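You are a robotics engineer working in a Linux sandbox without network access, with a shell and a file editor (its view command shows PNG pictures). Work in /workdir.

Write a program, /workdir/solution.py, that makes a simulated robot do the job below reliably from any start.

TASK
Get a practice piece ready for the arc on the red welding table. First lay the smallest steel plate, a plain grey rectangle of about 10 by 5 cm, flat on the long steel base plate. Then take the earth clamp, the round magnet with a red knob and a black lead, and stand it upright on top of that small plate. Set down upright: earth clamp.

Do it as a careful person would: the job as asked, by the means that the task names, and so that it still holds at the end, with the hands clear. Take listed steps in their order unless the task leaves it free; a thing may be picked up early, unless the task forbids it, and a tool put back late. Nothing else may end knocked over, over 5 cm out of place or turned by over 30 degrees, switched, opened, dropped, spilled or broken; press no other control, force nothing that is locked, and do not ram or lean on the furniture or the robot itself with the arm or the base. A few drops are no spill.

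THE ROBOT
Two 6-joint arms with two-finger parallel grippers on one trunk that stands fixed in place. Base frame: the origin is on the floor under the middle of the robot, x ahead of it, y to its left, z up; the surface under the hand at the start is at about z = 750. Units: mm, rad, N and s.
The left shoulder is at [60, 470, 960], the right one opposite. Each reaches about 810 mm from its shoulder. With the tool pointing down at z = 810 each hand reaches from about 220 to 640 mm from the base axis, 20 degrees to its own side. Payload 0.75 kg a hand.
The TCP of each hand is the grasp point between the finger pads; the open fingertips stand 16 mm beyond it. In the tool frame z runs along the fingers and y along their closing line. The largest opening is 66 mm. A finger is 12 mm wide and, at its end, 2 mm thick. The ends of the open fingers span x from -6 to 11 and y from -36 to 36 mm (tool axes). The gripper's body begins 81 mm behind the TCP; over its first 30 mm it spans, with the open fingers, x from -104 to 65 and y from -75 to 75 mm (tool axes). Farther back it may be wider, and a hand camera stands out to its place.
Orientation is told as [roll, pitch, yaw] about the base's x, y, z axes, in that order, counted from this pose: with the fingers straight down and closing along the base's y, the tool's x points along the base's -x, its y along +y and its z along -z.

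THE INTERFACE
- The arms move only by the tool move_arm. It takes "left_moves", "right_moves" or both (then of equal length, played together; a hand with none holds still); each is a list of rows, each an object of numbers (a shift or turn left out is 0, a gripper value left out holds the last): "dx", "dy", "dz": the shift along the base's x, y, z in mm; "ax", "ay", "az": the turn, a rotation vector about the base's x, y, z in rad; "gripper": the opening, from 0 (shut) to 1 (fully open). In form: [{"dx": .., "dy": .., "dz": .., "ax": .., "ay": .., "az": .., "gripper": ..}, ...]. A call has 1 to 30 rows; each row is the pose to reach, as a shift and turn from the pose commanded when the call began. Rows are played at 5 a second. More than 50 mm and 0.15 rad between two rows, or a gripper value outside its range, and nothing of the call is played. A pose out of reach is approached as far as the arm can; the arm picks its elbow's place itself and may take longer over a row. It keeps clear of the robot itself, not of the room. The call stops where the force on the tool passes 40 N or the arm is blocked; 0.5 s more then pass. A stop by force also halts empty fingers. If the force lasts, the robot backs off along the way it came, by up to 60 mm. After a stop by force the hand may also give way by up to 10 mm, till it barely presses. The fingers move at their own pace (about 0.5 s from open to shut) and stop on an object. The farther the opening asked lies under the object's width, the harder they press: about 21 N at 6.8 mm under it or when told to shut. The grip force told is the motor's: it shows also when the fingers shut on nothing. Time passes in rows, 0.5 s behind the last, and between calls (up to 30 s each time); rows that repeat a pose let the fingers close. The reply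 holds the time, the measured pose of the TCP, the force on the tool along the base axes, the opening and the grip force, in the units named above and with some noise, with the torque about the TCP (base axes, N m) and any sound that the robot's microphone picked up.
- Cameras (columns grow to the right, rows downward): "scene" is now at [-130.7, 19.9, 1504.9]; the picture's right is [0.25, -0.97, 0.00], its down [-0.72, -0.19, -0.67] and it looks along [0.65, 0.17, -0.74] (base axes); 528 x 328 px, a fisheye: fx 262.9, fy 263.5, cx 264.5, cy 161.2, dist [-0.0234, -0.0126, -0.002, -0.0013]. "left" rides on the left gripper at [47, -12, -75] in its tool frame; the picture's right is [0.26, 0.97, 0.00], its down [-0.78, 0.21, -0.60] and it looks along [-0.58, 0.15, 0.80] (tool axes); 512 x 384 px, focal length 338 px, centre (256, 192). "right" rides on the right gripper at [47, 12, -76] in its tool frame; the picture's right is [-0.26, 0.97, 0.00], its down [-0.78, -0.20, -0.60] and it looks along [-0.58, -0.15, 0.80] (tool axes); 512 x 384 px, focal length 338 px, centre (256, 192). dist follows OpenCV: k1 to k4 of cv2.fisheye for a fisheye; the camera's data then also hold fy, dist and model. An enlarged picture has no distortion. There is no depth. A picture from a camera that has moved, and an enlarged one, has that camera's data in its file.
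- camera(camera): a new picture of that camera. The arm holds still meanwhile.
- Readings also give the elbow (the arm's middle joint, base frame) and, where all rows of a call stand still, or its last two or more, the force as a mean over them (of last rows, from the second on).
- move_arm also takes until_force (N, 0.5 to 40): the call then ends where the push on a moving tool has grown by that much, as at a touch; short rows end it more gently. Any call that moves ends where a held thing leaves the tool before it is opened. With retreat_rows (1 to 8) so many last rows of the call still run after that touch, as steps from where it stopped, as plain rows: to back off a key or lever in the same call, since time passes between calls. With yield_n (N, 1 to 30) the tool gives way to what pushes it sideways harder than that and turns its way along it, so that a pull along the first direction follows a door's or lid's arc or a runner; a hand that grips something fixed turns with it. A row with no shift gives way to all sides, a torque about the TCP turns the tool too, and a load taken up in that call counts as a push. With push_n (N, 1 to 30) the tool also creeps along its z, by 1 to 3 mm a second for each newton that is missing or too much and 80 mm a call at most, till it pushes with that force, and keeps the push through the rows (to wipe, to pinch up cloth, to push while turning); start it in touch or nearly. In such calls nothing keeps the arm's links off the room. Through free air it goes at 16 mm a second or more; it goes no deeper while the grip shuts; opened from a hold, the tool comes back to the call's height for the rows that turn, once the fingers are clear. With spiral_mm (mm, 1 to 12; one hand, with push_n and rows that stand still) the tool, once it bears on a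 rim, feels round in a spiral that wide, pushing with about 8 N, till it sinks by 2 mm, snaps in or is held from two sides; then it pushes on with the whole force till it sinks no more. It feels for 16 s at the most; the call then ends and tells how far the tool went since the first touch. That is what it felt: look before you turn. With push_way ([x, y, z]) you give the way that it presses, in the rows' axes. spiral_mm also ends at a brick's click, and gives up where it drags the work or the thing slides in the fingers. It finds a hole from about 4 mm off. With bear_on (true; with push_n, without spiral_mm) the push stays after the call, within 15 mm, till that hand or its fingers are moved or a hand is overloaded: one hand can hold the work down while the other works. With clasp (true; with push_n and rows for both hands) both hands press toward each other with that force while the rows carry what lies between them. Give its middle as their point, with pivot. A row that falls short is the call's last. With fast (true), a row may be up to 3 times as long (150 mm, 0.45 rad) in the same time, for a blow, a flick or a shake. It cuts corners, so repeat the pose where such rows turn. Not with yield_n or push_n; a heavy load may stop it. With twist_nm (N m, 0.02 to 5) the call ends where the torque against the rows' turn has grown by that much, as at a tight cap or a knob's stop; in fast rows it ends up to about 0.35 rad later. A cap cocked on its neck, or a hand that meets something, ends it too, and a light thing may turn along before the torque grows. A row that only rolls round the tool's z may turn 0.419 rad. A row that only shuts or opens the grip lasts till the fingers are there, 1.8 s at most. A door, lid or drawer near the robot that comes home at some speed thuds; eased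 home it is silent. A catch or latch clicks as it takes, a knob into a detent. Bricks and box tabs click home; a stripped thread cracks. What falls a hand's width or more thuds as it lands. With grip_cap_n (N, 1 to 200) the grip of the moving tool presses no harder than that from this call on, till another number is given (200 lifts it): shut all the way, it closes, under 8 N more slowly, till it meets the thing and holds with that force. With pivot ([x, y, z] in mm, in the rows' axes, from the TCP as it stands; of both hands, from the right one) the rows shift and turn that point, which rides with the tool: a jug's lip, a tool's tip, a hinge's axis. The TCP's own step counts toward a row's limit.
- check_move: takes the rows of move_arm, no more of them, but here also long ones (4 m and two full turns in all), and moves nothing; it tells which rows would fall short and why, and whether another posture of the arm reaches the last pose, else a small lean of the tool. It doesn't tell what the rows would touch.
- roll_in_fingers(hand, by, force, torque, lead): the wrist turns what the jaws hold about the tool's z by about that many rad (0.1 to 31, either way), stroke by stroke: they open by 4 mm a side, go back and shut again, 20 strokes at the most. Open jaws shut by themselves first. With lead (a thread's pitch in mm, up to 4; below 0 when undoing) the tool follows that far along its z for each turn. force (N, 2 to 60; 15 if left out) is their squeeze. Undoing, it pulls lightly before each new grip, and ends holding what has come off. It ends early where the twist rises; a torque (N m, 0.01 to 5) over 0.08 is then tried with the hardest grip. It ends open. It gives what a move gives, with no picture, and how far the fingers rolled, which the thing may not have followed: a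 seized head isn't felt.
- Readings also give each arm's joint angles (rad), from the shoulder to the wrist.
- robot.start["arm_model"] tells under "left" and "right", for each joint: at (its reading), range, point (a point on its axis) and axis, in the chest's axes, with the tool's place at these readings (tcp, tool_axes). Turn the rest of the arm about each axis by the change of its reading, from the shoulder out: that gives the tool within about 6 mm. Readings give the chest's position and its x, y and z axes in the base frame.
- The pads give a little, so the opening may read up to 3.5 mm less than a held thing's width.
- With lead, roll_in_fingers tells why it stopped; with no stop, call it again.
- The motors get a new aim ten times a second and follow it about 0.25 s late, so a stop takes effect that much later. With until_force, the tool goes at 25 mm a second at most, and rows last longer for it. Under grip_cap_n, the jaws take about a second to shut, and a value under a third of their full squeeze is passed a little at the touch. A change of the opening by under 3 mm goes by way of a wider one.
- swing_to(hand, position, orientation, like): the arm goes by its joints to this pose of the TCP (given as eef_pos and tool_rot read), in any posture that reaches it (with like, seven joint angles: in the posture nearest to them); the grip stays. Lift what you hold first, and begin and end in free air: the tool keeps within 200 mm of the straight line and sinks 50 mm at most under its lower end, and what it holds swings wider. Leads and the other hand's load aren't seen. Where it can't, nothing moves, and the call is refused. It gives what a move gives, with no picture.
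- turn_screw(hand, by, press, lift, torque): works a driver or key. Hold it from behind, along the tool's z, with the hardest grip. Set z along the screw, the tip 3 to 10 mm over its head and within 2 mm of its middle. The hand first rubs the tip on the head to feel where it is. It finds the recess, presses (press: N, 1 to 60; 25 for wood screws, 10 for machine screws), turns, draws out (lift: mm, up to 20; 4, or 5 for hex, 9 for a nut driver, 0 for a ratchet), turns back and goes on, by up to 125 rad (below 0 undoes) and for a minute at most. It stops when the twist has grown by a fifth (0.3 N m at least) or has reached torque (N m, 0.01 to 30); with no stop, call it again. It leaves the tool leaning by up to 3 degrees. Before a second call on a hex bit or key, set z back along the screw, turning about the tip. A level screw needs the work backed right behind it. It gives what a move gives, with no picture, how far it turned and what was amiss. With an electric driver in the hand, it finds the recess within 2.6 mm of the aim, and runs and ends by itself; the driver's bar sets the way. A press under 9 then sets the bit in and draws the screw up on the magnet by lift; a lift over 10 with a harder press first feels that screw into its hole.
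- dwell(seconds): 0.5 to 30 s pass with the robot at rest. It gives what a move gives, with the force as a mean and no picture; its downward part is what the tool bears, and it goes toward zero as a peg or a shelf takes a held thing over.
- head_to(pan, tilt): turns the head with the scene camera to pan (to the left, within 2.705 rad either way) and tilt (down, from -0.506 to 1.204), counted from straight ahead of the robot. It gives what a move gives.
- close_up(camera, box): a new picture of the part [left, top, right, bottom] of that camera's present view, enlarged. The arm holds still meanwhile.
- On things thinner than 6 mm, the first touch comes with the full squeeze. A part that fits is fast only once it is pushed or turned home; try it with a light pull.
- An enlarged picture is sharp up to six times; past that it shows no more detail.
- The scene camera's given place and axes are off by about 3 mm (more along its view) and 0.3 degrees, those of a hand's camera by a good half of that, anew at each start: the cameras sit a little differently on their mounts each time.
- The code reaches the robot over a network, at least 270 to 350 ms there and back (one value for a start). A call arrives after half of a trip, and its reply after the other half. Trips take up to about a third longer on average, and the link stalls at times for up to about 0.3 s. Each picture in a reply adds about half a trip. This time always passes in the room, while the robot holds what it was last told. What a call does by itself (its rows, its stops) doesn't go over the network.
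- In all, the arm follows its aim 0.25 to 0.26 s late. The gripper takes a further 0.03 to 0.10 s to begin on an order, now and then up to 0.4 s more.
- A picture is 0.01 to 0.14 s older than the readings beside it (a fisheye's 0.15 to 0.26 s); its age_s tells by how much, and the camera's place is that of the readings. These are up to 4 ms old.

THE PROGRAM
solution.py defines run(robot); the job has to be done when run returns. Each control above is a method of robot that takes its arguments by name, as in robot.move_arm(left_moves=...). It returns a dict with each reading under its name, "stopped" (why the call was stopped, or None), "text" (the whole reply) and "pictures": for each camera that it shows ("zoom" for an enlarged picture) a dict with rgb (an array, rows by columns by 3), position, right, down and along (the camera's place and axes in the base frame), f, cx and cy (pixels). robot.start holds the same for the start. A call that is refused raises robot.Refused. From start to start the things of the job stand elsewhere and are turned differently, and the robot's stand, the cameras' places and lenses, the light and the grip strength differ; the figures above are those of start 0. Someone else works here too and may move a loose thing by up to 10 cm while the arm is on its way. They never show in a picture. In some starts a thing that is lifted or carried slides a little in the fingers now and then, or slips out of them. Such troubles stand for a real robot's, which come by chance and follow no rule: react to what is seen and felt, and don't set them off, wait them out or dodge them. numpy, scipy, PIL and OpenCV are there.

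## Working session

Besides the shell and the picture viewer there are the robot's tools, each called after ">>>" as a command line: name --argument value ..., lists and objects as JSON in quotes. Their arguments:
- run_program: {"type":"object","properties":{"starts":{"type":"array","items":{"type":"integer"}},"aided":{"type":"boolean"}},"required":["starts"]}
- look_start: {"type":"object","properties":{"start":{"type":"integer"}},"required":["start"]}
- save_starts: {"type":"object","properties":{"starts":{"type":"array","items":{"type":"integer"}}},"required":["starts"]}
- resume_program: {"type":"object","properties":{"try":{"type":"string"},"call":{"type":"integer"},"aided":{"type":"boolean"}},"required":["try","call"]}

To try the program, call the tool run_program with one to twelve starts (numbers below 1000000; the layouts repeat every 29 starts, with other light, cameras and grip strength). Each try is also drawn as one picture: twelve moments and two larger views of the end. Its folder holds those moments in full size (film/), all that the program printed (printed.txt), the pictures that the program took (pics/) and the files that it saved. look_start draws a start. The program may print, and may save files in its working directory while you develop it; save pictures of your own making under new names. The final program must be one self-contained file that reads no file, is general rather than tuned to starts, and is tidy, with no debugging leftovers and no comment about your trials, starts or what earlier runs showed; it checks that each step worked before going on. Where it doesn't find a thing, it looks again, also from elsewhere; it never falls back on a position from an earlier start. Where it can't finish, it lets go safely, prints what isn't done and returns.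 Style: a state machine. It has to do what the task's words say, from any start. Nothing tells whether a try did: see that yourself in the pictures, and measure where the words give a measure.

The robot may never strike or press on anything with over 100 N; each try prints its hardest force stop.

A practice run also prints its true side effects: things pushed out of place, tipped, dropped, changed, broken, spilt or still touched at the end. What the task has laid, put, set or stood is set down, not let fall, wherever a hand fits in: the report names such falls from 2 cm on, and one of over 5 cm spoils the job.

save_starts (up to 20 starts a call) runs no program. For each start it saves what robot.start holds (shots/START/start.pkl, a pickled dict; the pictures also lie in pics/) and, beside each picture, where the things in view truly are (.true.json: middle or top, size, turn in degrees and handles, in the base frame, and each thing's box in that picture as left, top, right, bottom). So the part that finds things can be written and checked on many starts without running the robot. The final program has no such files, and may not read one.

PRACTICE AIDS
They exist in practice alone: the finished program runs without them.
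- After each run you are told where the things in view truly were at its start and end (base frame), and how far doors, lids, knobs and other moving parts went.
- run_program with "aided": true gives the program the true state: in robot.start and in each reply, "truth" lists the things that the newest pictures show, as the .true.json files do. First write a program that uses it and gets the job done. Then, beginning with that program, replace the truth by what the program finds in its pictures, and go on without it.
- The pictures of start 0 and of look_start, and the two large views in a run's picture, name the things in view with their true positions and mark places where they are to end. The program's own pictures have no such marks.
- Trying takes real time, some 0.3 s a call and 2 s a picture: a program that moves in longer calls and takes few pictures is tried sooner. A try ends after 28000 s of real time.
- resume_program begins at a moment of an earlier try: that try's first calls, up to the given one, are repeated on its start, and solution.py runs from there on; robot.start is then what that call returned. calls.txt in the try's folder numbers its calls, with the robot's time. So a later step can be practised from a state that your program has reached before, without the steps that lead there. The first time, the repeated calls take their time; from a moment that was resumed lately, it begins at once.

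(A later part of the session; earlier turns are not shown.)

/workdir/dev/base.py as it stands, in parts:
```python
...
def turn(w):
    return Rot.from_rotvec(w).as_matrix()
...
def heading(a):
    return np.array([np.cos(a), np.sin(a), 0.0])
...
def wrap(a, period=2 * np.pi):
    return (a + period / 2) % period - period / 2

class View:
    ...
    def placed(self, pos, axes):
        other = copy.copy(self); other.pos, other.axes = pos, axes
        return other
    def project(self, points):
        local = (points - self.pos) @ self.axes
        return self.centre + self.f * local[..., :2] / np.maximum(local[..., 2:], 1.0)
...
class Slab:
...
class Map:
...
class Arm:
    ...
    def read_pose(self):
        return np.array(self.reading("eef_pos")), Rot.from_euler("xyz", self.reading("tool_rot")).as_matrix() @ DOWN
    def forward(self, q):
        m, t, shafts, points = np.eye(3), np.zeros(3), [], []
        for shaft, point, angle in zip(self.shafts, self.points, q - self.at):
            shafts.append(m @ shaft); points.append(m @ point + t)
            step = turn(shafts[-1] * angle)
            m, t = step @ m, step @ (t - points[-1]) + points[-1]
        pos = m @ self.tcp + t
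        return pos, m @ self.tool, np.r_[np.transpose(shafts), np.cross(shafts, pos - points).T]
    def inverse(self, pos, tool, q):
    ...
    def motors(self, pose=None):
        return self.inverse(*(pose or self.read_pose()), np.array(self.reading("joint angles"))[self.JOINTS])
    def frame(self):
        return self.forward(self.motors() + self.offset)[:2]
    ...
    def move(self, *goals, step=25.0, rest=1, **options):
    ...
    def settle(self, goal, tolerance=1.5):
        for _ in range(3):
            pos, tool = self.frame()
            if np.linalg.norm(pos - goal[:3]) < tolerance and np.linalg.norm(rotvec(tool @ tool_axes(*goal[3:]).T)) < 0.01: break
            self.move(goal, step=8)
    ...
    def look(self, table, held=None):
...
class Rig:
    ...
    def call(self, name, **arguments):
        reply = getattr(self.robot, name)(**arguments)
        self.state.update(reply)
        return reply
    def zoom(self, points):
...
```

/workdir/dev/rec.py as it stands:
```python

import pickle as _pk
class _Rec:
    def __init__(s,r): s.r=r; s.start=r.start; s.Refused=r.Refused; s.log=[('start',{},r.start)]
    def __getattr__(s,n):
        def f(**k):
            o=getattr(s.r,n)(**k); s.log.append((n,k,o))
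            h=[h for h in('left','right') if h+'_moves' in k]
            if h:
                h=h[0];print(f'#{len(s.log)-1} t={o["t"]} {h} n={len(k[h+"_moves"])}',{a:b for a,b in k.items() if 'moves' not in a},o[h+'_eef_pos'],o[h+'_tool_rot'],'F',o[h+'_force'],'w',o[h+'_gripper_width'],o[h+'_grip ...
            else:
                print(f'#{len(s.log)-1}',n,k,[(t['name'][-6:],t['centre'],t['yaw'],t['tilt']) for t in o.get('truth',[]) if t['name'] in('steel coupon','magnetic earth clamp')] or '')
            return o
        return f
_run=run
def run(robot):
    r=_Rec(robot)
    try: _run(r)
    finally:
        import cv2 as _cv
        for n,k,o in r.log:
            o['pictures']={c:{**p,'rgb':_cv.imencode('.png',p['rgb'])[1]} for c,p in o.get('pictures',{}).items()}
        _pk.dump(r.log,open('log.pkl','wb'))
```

View /workdir/dev/a.png

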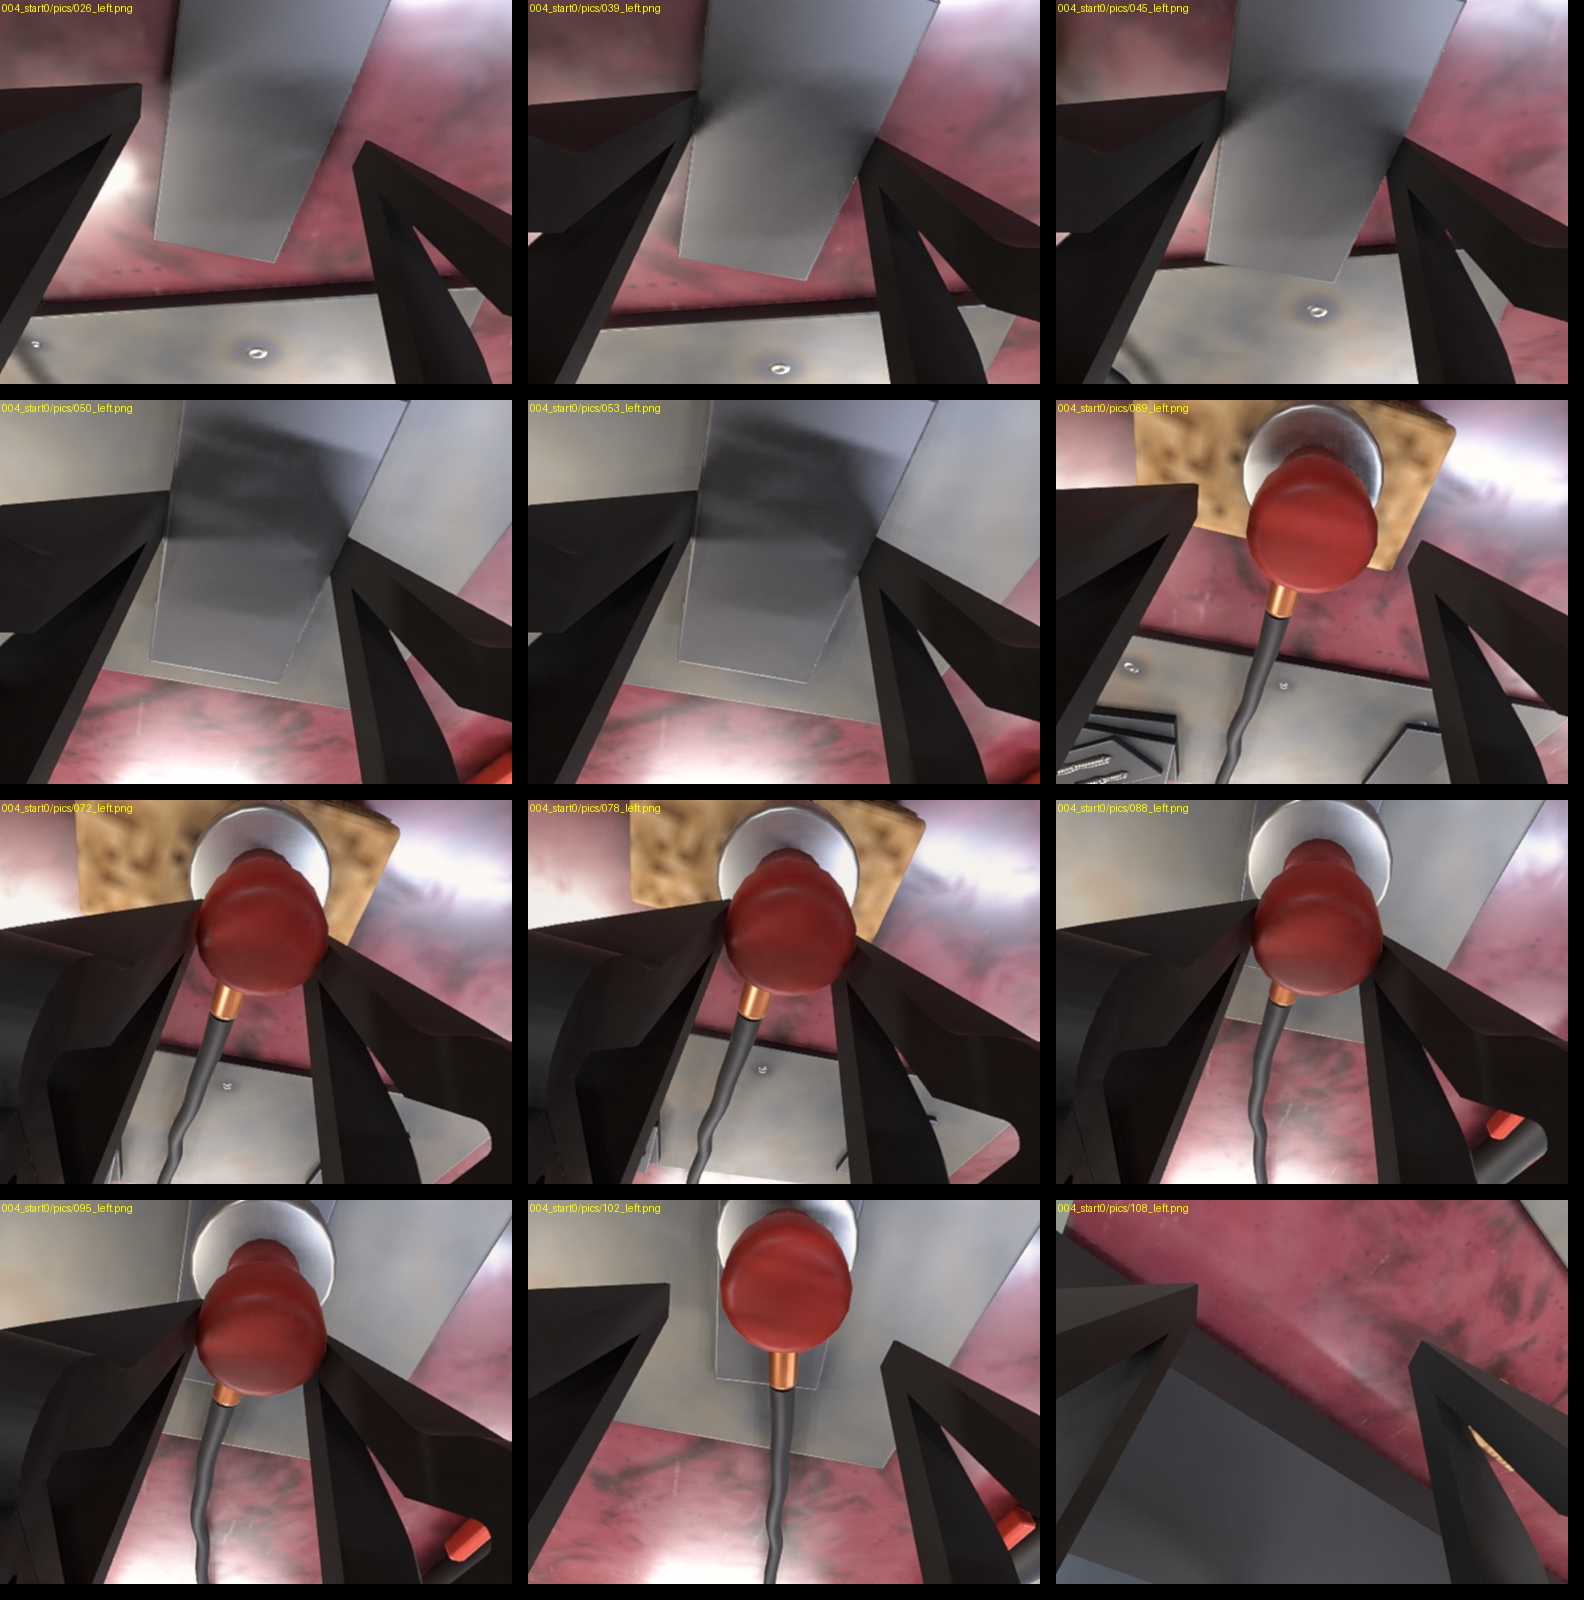

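View /workdir/dev/b.png

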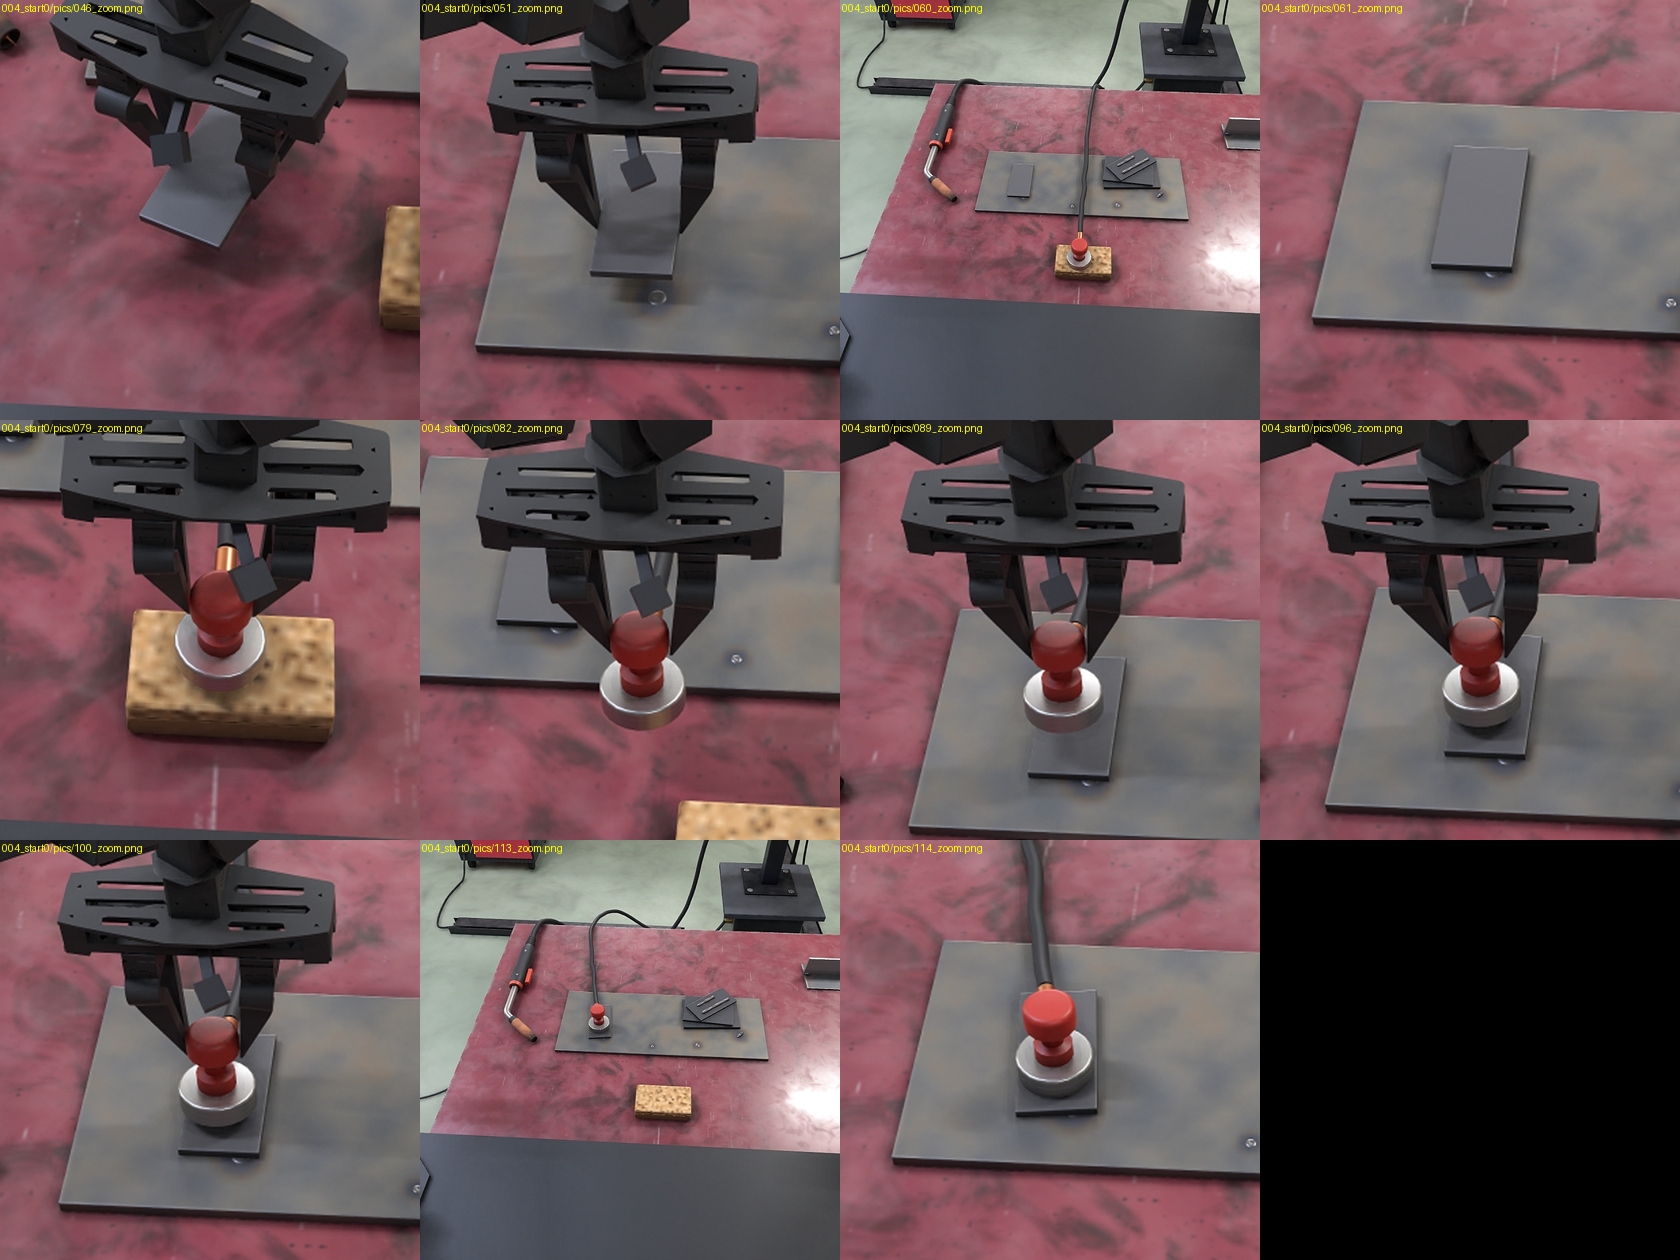

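```bash
cd /workdir; cat > dev/logs.py <<'E'
import pickle,cv2,numpy as np
def load(run):
    L=pickle.load(open(run+'/log.pkl','rb'))
    for n,k,o in L:
        for c,p in o['pictures'].items(): p['rgb']=cv2.imdecode(p['rgb'],1)
    return L
class Fake:
    def __init__(s,start): s.start=start
E
cat > dev/e4.py <<'E'
import sys;sys.path.insert(0,'dev')
from base import *;from logs import *
np.set_printoptions(precision=1,suppress=True,linewidth=200)
L=load('runs/004_start0');rig=Rig(Fake(L[0][2]));A=rig.arms['left']
cp,cm=A.read_pose();q=A.motors();qc=q
for i,(n,k,o) in enumerate(L):
    rig.state.update(o)
    if 'left_moves' in k:
        r=k['left_moves'][-1];g=lambda *a:np.array([r.get(x,0) for x in a],float)
        cp=cp+g('dx','dy','dz');cm=turn(g('ax','ay','az'))@cm
        q2=A.motors();qc2=A.inverse(cp,cm,q2);J=A.forward(q2)[2]
        tau=J.T@np.r_[np.array(o['left_wrist_torque'])*1000,o['left_force']]/1000
        print(i,'dq',(q2-q)*1000,'e',(qc2-q2)*1000,'tau',np.array2string(tau,precision=2),'STOP' if o['stopped'] else '')
        q=q2
        if o['stopped']:break
E
python3 dev/e4.py
```

```text
4 dq [-568.3 -580.1  589.1   10.6  -18.4 -568.4] e [  3.2  -8.5  17.1 -11.1 -13.    5.5] tau [ 0.01 -0.14 -4.32  0.   -3.06  0.05] 
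8 dq [ 882.6  547.3 -409.8  -18.3 -146.8  390.3] e [  5.8  15.4 -16.1  -4.9   5.6   4.5] tau [-0.12  1.51  5.46 -0.06  2.9  -0.02] 
10 dq [ -50.8   92.8   68.9  120.7 -140.3  110.7] e [ 0.4 20.1 -3.4 -0.6  2.2  8. ] tau [ 0.11 -2.7  -2.47  0.06 -0.3  -0.09] 
11 dq [-2.8  6.9 11.9 -0.1 -4.4  8.3] e [-2.2 18.3 -1.3  3.6  1.6  2.3] tau [ 0.2  -2.32 -2.57  0.11 -0.69 -0.1 ] 
13 dq [  -5.   114.8   44.3    8.5 -151.    -4. ] e [-0.8 20.2 -5.7  0.4 -0.6 -2.8] tau [-0.08 -2.83 -2.86  0.03 -0.61 -0.01] 
14 dq [ 0.4  0.1  4.4 -0.3 -7.4 -3.1] e [ 0.4 19.5 -9.7 -3.   2.2 -4.3] tau [-0.01 -2.3  -2.11  0.24 -0.26  0.06] 
15 dq [-0.1 -0.1  1.   0.9 -0.8 -6.8] e [  1.7  18.8 -14.6  -7.3   5.7   0.9] tau [ 0.02 -0.8   0.64  0.12  0.72  0.08] 
16 dq [-0.7 -0.5  1.4 -5.6 -0.9  2.5] e [  3.7  18.5 -20.9  -5.8  10.2   3.5] tau [-0.07 -0.73  0.56  0.05  0.77  0.01] 
18 dq [  2.3  49.1  -0.1   0.5 -60.8   0.8] e [  3.4  24.9 -17.6  -1.7  10.1   0.4] tau [ 0.01 -2.47 -1.73  0.   -0.02 -0.05] 
19 dq [ 2.6  5.8  0.1 -1.2  0.3  1.2] e [  0.6  25.8 -13.6   4.    8.6  -4.5] tau [-0.21 -2.2  -2.42 -0.01 -0.57 -0.06] 
20 dq [ -3.2   3.5   3.8  14.1  -1.8 -13.6] e [  1.   23.1 -13.3  -4.5   8.9   4.1] tau [ 0.26 -2.31 -1.77  0.09 -0.36 -0.03] 
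21 dq [-0.8 -0.   2.5 -4.6 -2.8  0.9] e [  2.2  20.4 -15.3  -8.1  12.   11.8] tau [-0.28 -2.05 -2.4   0.12 -0.83  0.02] 
23 dq [ 0.6  3.3  1.8 -0.6 -2.6  1.7] e [  1.6  23.9 -16.8  -6.8   7.4   9.1] tau [ 0.13 -1.93 -1.08  0.2   0.21  0.03] 
24 dq [ 0.3  6.1 -1.  -1.9 -4.1  0.1] e [  1.3  24.7 -15.5  -4.1   4.5   7.8] tau [-0.25 -1.97 -0.94 -0.01  0.33  0.  ] 
25 dq [ -0.6   5.8   1.9   1.  -10.   -0.1] e [  1.9  25.8 -17.3  -4.4   7.5   6.8] tau [-0.52 -2.37 -2.09 -0.   -0.32  0.04] 
26 dq [ 0.4  3.6 -0.3 -0.8 -2.9  0.7] e [  1.5  29.1 -17.   -2.8   3.5   5.1] tau [ 0.05 -3.86 -2.46  0.01  0.    0.04] 
27 dq [-0.5 -1.1  2.2  1.4 -3.7 -1.6] e [  2.   37.2 -19.3  -3.4   0.3   5.6] tau [ 0.   -5.5  -2.15 -0.11  0.84  0.11] 
28 dq [-0.   0.2  0.   0.  -0.2 -0. ] e [  2.   44.  -19.4  -2.7  -6.2   4.5] tau [ 0.3  -6.73 -2.   -0.09  1.51  0.12] 
30 dq [-0.2 -0.4  0.3 -0.   0.1 -0.1] e [  2.1  30.4 -19.5  -4.2   7.4   6.9] tau [ 0.64 -4.35 -1.78 -0.04  0.31 -0.01] 
31 dq [-2.2  0.5 -0.4 -6.   1.9  5.8] e [  4.3  29.8 -19.1   1.8   5.5   1. ] tau [ 0.16 -1.64  2.29 -0.25  1.85 -0.04] 
33 dq [  3.9  -6.  -13.4   7.8  72.4  -4.7] e [  1.8 -19.9 -21.8   0.4   5.3   3. ] tau [ 0.28  4.86  2.8  -0.22 -0.15 -0.06] 
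34 dq [ -1.  -43.5 -10.9  -1.9   3.5   9.1] e [  0.3 -22.3 -19.    0.7   3.3  -3.8] tau [-0.25  4.98  2.77 -0.12 -0.02  0.07] 
35 dq [-0.7 -8.6  1.5 -1.4 -2.3 -3.8] e [ -0.6 -19.1 -14.8   2.8   3.7  -7.2] tau [-0.23  2.54 -1.64  0.15 -1.81  0.09] 
36 dq [ 0.  -0.2 -0.6  0.5 -0.5 -1.3] e [ -1.5 -16.1  -9.6   4.3   4.5  -9.1] tau [-0.03  1.78 -2.31 -0.01 -2.25 -0.03] 
39 dq [-218.6  349.9 -692.2   -2.3  328.7  136. ] e [ -1.3  16.4 -40.2   1.2  21.2   7.3] tau [ 1.35  4.28  7.84 -0.04  4.86 -0.08] 
40 dq [ -1.2  30.5 -34.9  -3.3  27.9  17.8] e [ -3.2  12.8 -33.3   4.3  13.9   0.4] tau [ 0.91  3.94  7.6  -0.15  4.89 -0.05] 
43 dq [ -0.3  17.9  -1.5   0.9 -17.    4.6] e [ -3.2  39.7 -21.4   6.8 -30.7  -7. ] tau [0.11 1.25 0.84 0.03 0.17 0.02] STOP
```

```bash
cd /workdir; cat > dev/e5.py <<'E'
import sys;sys.path.insert(0,'dev')
from base import *;from logs import *
from PIL import Image
L=load('runs/004_start0')
prof=[(24,0),(24,13.5),(12,14),(12,23),(10,27),(13,36),(16,42),(16,52),(13,56)]
out=[]
for i,c in((7,[309.4,9.8,780]),(93,[508.7,155.5,764])):
    v=View(L[i][2]['pictures']['zoom']);u=v.project(np.array(c)+[0,0,28]).astype(int);k=6
    im=cv2.resize(v.rgb[u[1]-65:u[1]+65,u[0]-65:u[0]+65],None,fx=k,fy=k,interpolation=cv2.INTER_CUBIC)
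    a=np.linspace(0,2*np.pi,60)
    for r,z in prof:
        p=(v.project(np.c_[r*np.cos(a),r*np.sin(a),a*0+z]+c)-u+65+.5)*k
        for q in p: cv2.circle(im,tuple(q.astype(int)),1,(0,255,0),-1)
    out.append(im)
Image.fromarray(np.hstack(out)).save('dev/a.png')
E
python3 dev/e5.py
```

```text
(no output)
```

View /workdir/dev/a.png

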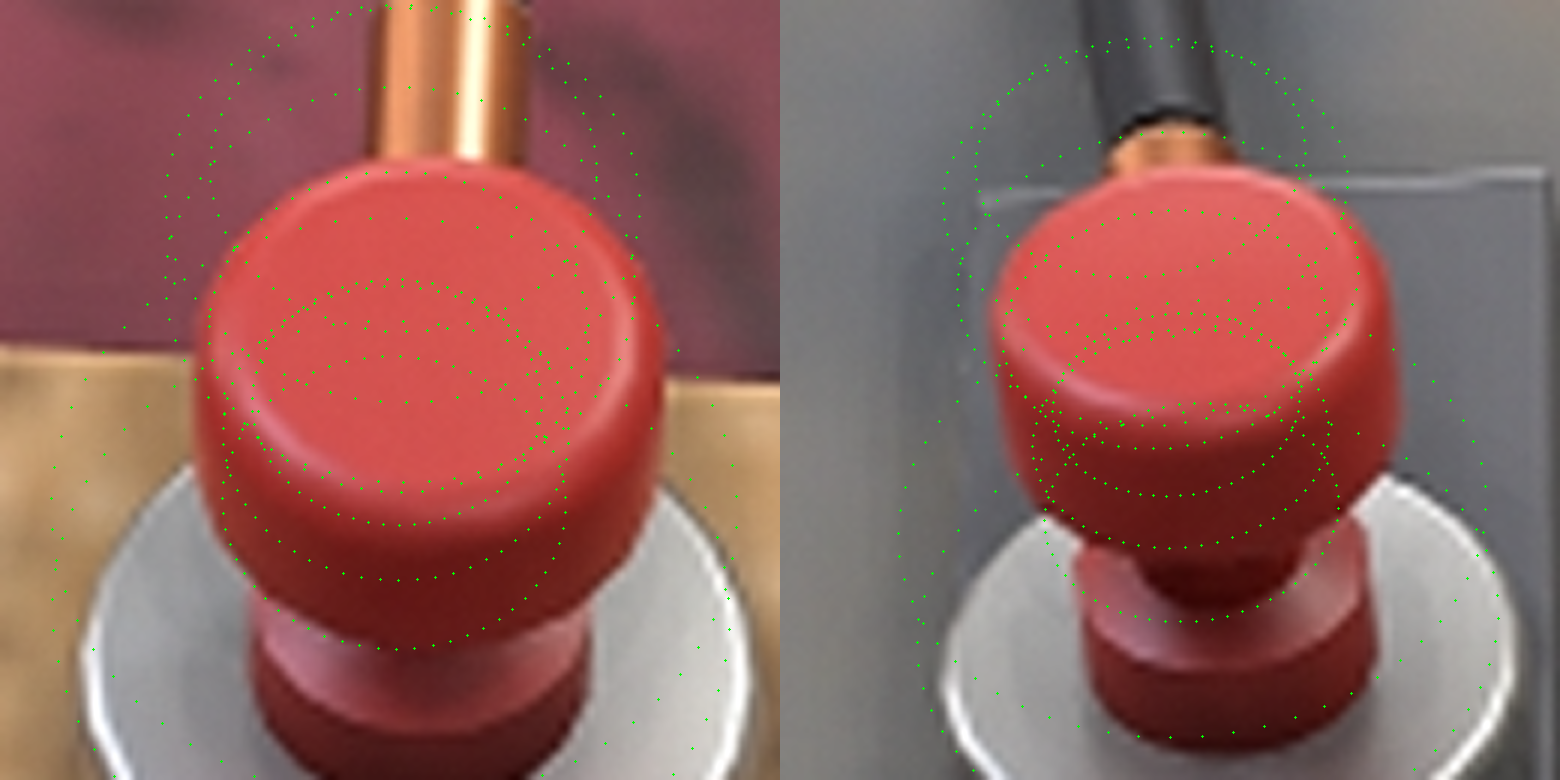

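```bash
cd /workdir; cat > dev/e5.py <<'E'
import sys;sys.path.insert(0,'dev')
from base import *;from logs import *
from PIL import Image
L=load('runs/004_start0')
prof=[(24,0),(24,13.5),(12,14),(12,23),(7,30),(13,37),(16,43),(16,52),(13,56)]
out=[]
for i,c in((7,[296.4,9.0,780]),(93,[495.2,151.5,764])):
    v=View(L[i][2]['pictures']['zoom']);u=v.project(np.array(c)+[0,0,28]).astype(int);k=6
    im=cv2.resize(v.rgb[u[1]-65:u[1]+65,u[0]-65:u[0]+65],None,fx=k,fy=k,interpolation=cv2.INTER_CUBIC)
    a=np.linspace(0,2*np.pi,60)
    for r,z in prof:
        p=(v.project(np.c_[r*np.cos(a),r*np.sin(a),a*0+z]+c)-u+65+.5)*k
        for q in p: cv2.circle(im,tuple(q.astype(int)),1,(0,255,0),-1)
    out.append(im)
Image.fromarray(np.hstack(out)).save('dev/a.png')
E
python3 dev/e5.py
```

```text
(no output)
```

View /workdir/dev/a.png

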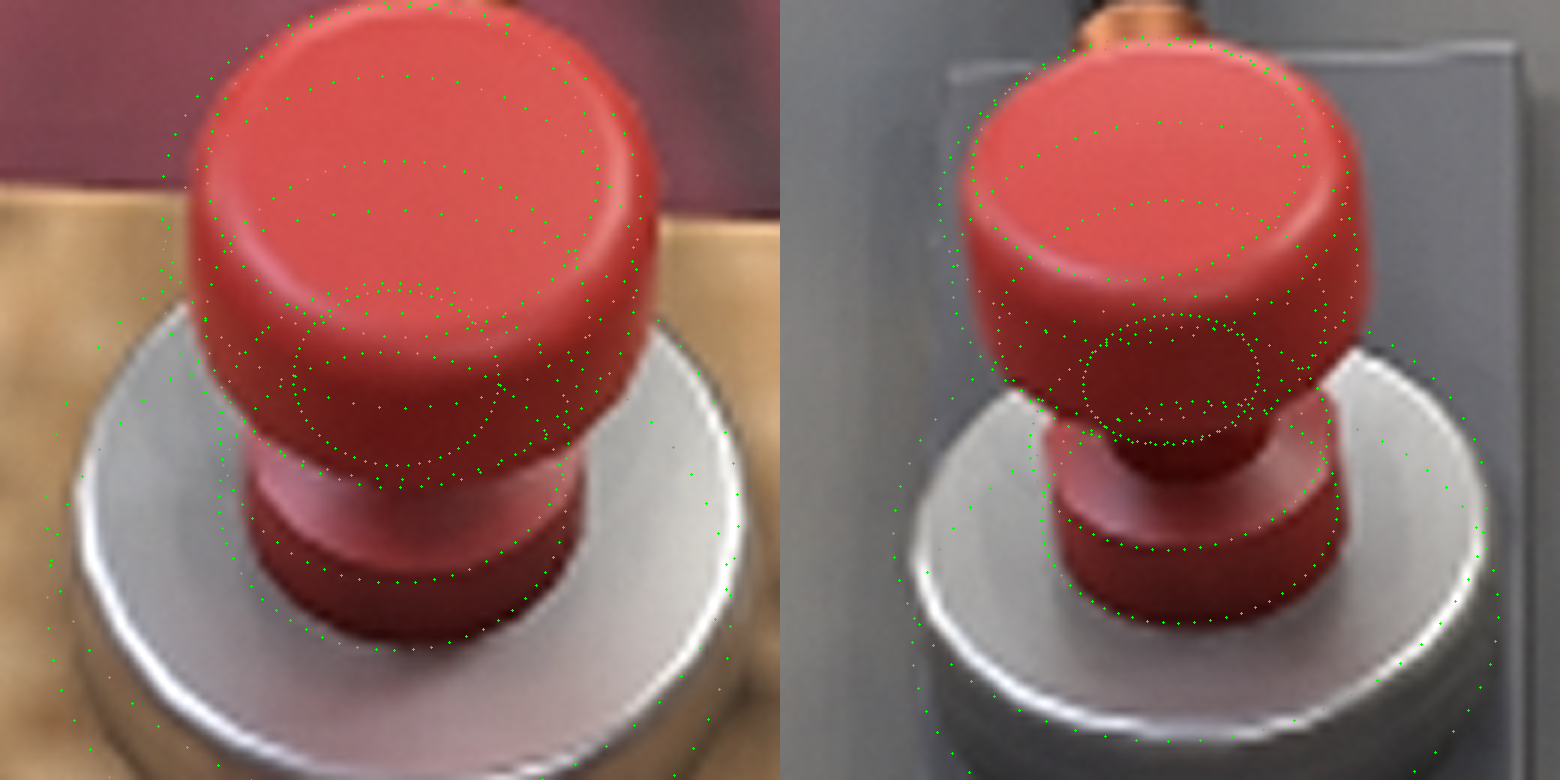

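```bash
cd /workdir; cat > dev/e6.py <<'E'
import sys;sys.path.insert(0,'dev')
from base import *;from logs import *
from PIL import Image
L=load('runs/004_start0');rig=Rig(Fake(L[0][2]));A=rig.arms['left']
out=[]
for i,off in((88,[3.6,0.9,0.1,-6.1,-3.,0.9]),(90,[3.4,1.,-0.2,-6.4,-3.2,0.9])):
    rig.state.update(L[i-1][2]);A.offset=np.radians(off);pos,tool=A.frame()
    v=View(L[i][2]['pictures']['left']).placed(pos+tool@A.mount[0],tool@A.mount[1])
    im=cv2.resize((255*(v.rgb/255.)**.6).astype(np.uint8),None,fx=1.5,fy=1.5)
    for z in (750,770,790,810,833):
        x=-131.5+(217+131.5)*(1500-z)/750
        p=v.project(np.array([[x,150,z],[x,330,z]]))*1.5
        cv2.line(im,tuple(p[0].astype(int)),tuple(p[1].astype(int)),(0,255,0));cv2.putText(im,f'{z} {x:.0f}',tuple(p.mean(0).astype(int)),0,.4,(255,255,0))
    out.append(im)
Image.fromarray(np.hstack(out)).save('dev/a.png')
E
python3 dev/e6.py
```

```text
(no output)
```

View /workdir/dev/a.png

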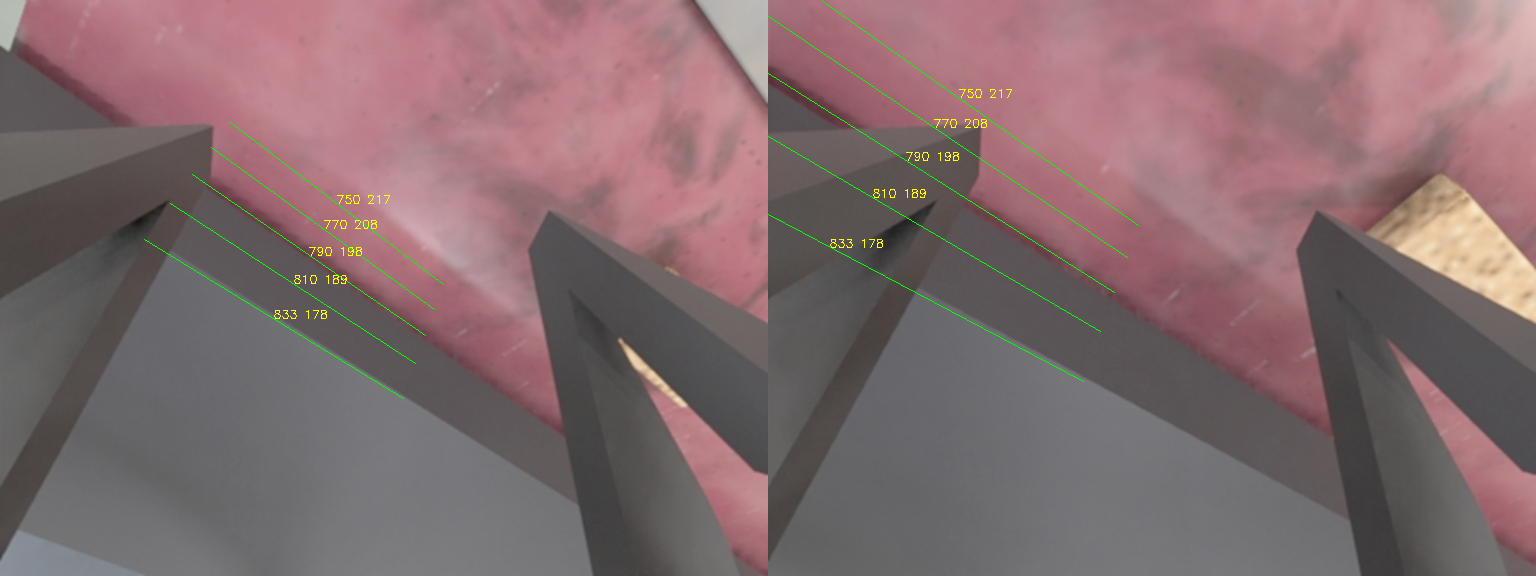

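```bash
cd /workdir; cat > dev/proto2.py <<'E'

def run(robot):
    np.set_printoptions(precision=2,suppress=True,linewidth=160)
    rig=Rig(robot);L,R=rig.arms['left'],rig.arms['right']
    def truth(n):
        return {t['name']:t for t in rig.state['truth']}[n]
    def slab(n):
        t=truth(n);return Slab([*t['centre'][:2],t['foot_top_z'][1]],np.radians(t['yaw']),t['size'])
    rig.call('head_to',pan=0.05,tilt=0.9)
    R.move([330,-480,1000,0,0],step=40);L.move([330,480,1000,0,0],step=40)
    rig.head=rig.call('camera',camera='scene')['pictures']['scene']
    v=rig.zoom([[x,y,750] for x in(215,800) for y in(-400,0,460)])
    M=Map([v],[slab('steel base plate'),slab('steel coupon')])
    b,c=M.slabs;k=np.array(truth('magnetic earth clamp')['centre'])-[13,0,0]
    def near(p,r=90): return rig.zoom([[p[0]+x,p[1]+y,p[2]] for x in(-r,r) for y in(-r,r)])
    near(c.top);near(k,70)
    yaw=-0.7+wrap(c.yaw+0.7,np.pi)
    L.move([*c.top[:2],930,-0.5,0],step=40);L.look(M)
    g=np.r_[c.top[:2]-40*heading(yaw)[:2],860,yaw,0];L.move(g);L.settle(g);L.look(M)
    g=np.r_[c.top[:2],800,yaw,0];L.move(g);L.settle(g);L.look(M)
    g[2]=920;L.move(g)
    A=L
    if k[1]<-30: L.move([330,480,1000,0,0],step=40);A=R
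    A.move([*k[:2],930,0,0],step=40);A.look(M)
    g=np.r_[k[0]-25,k[1],885,0,0];A.move(g);A.settle(g);A.look(M)
    g=np.r_[k[:2],828,0,0];A.move(g,step=10);A.settle(g);A.look(M);near(k,70)
E
cat dev/base.py dev/proto2.py dev/rec.py > solution.py; python3 -c "import solution"
```

```text
(no output)
```

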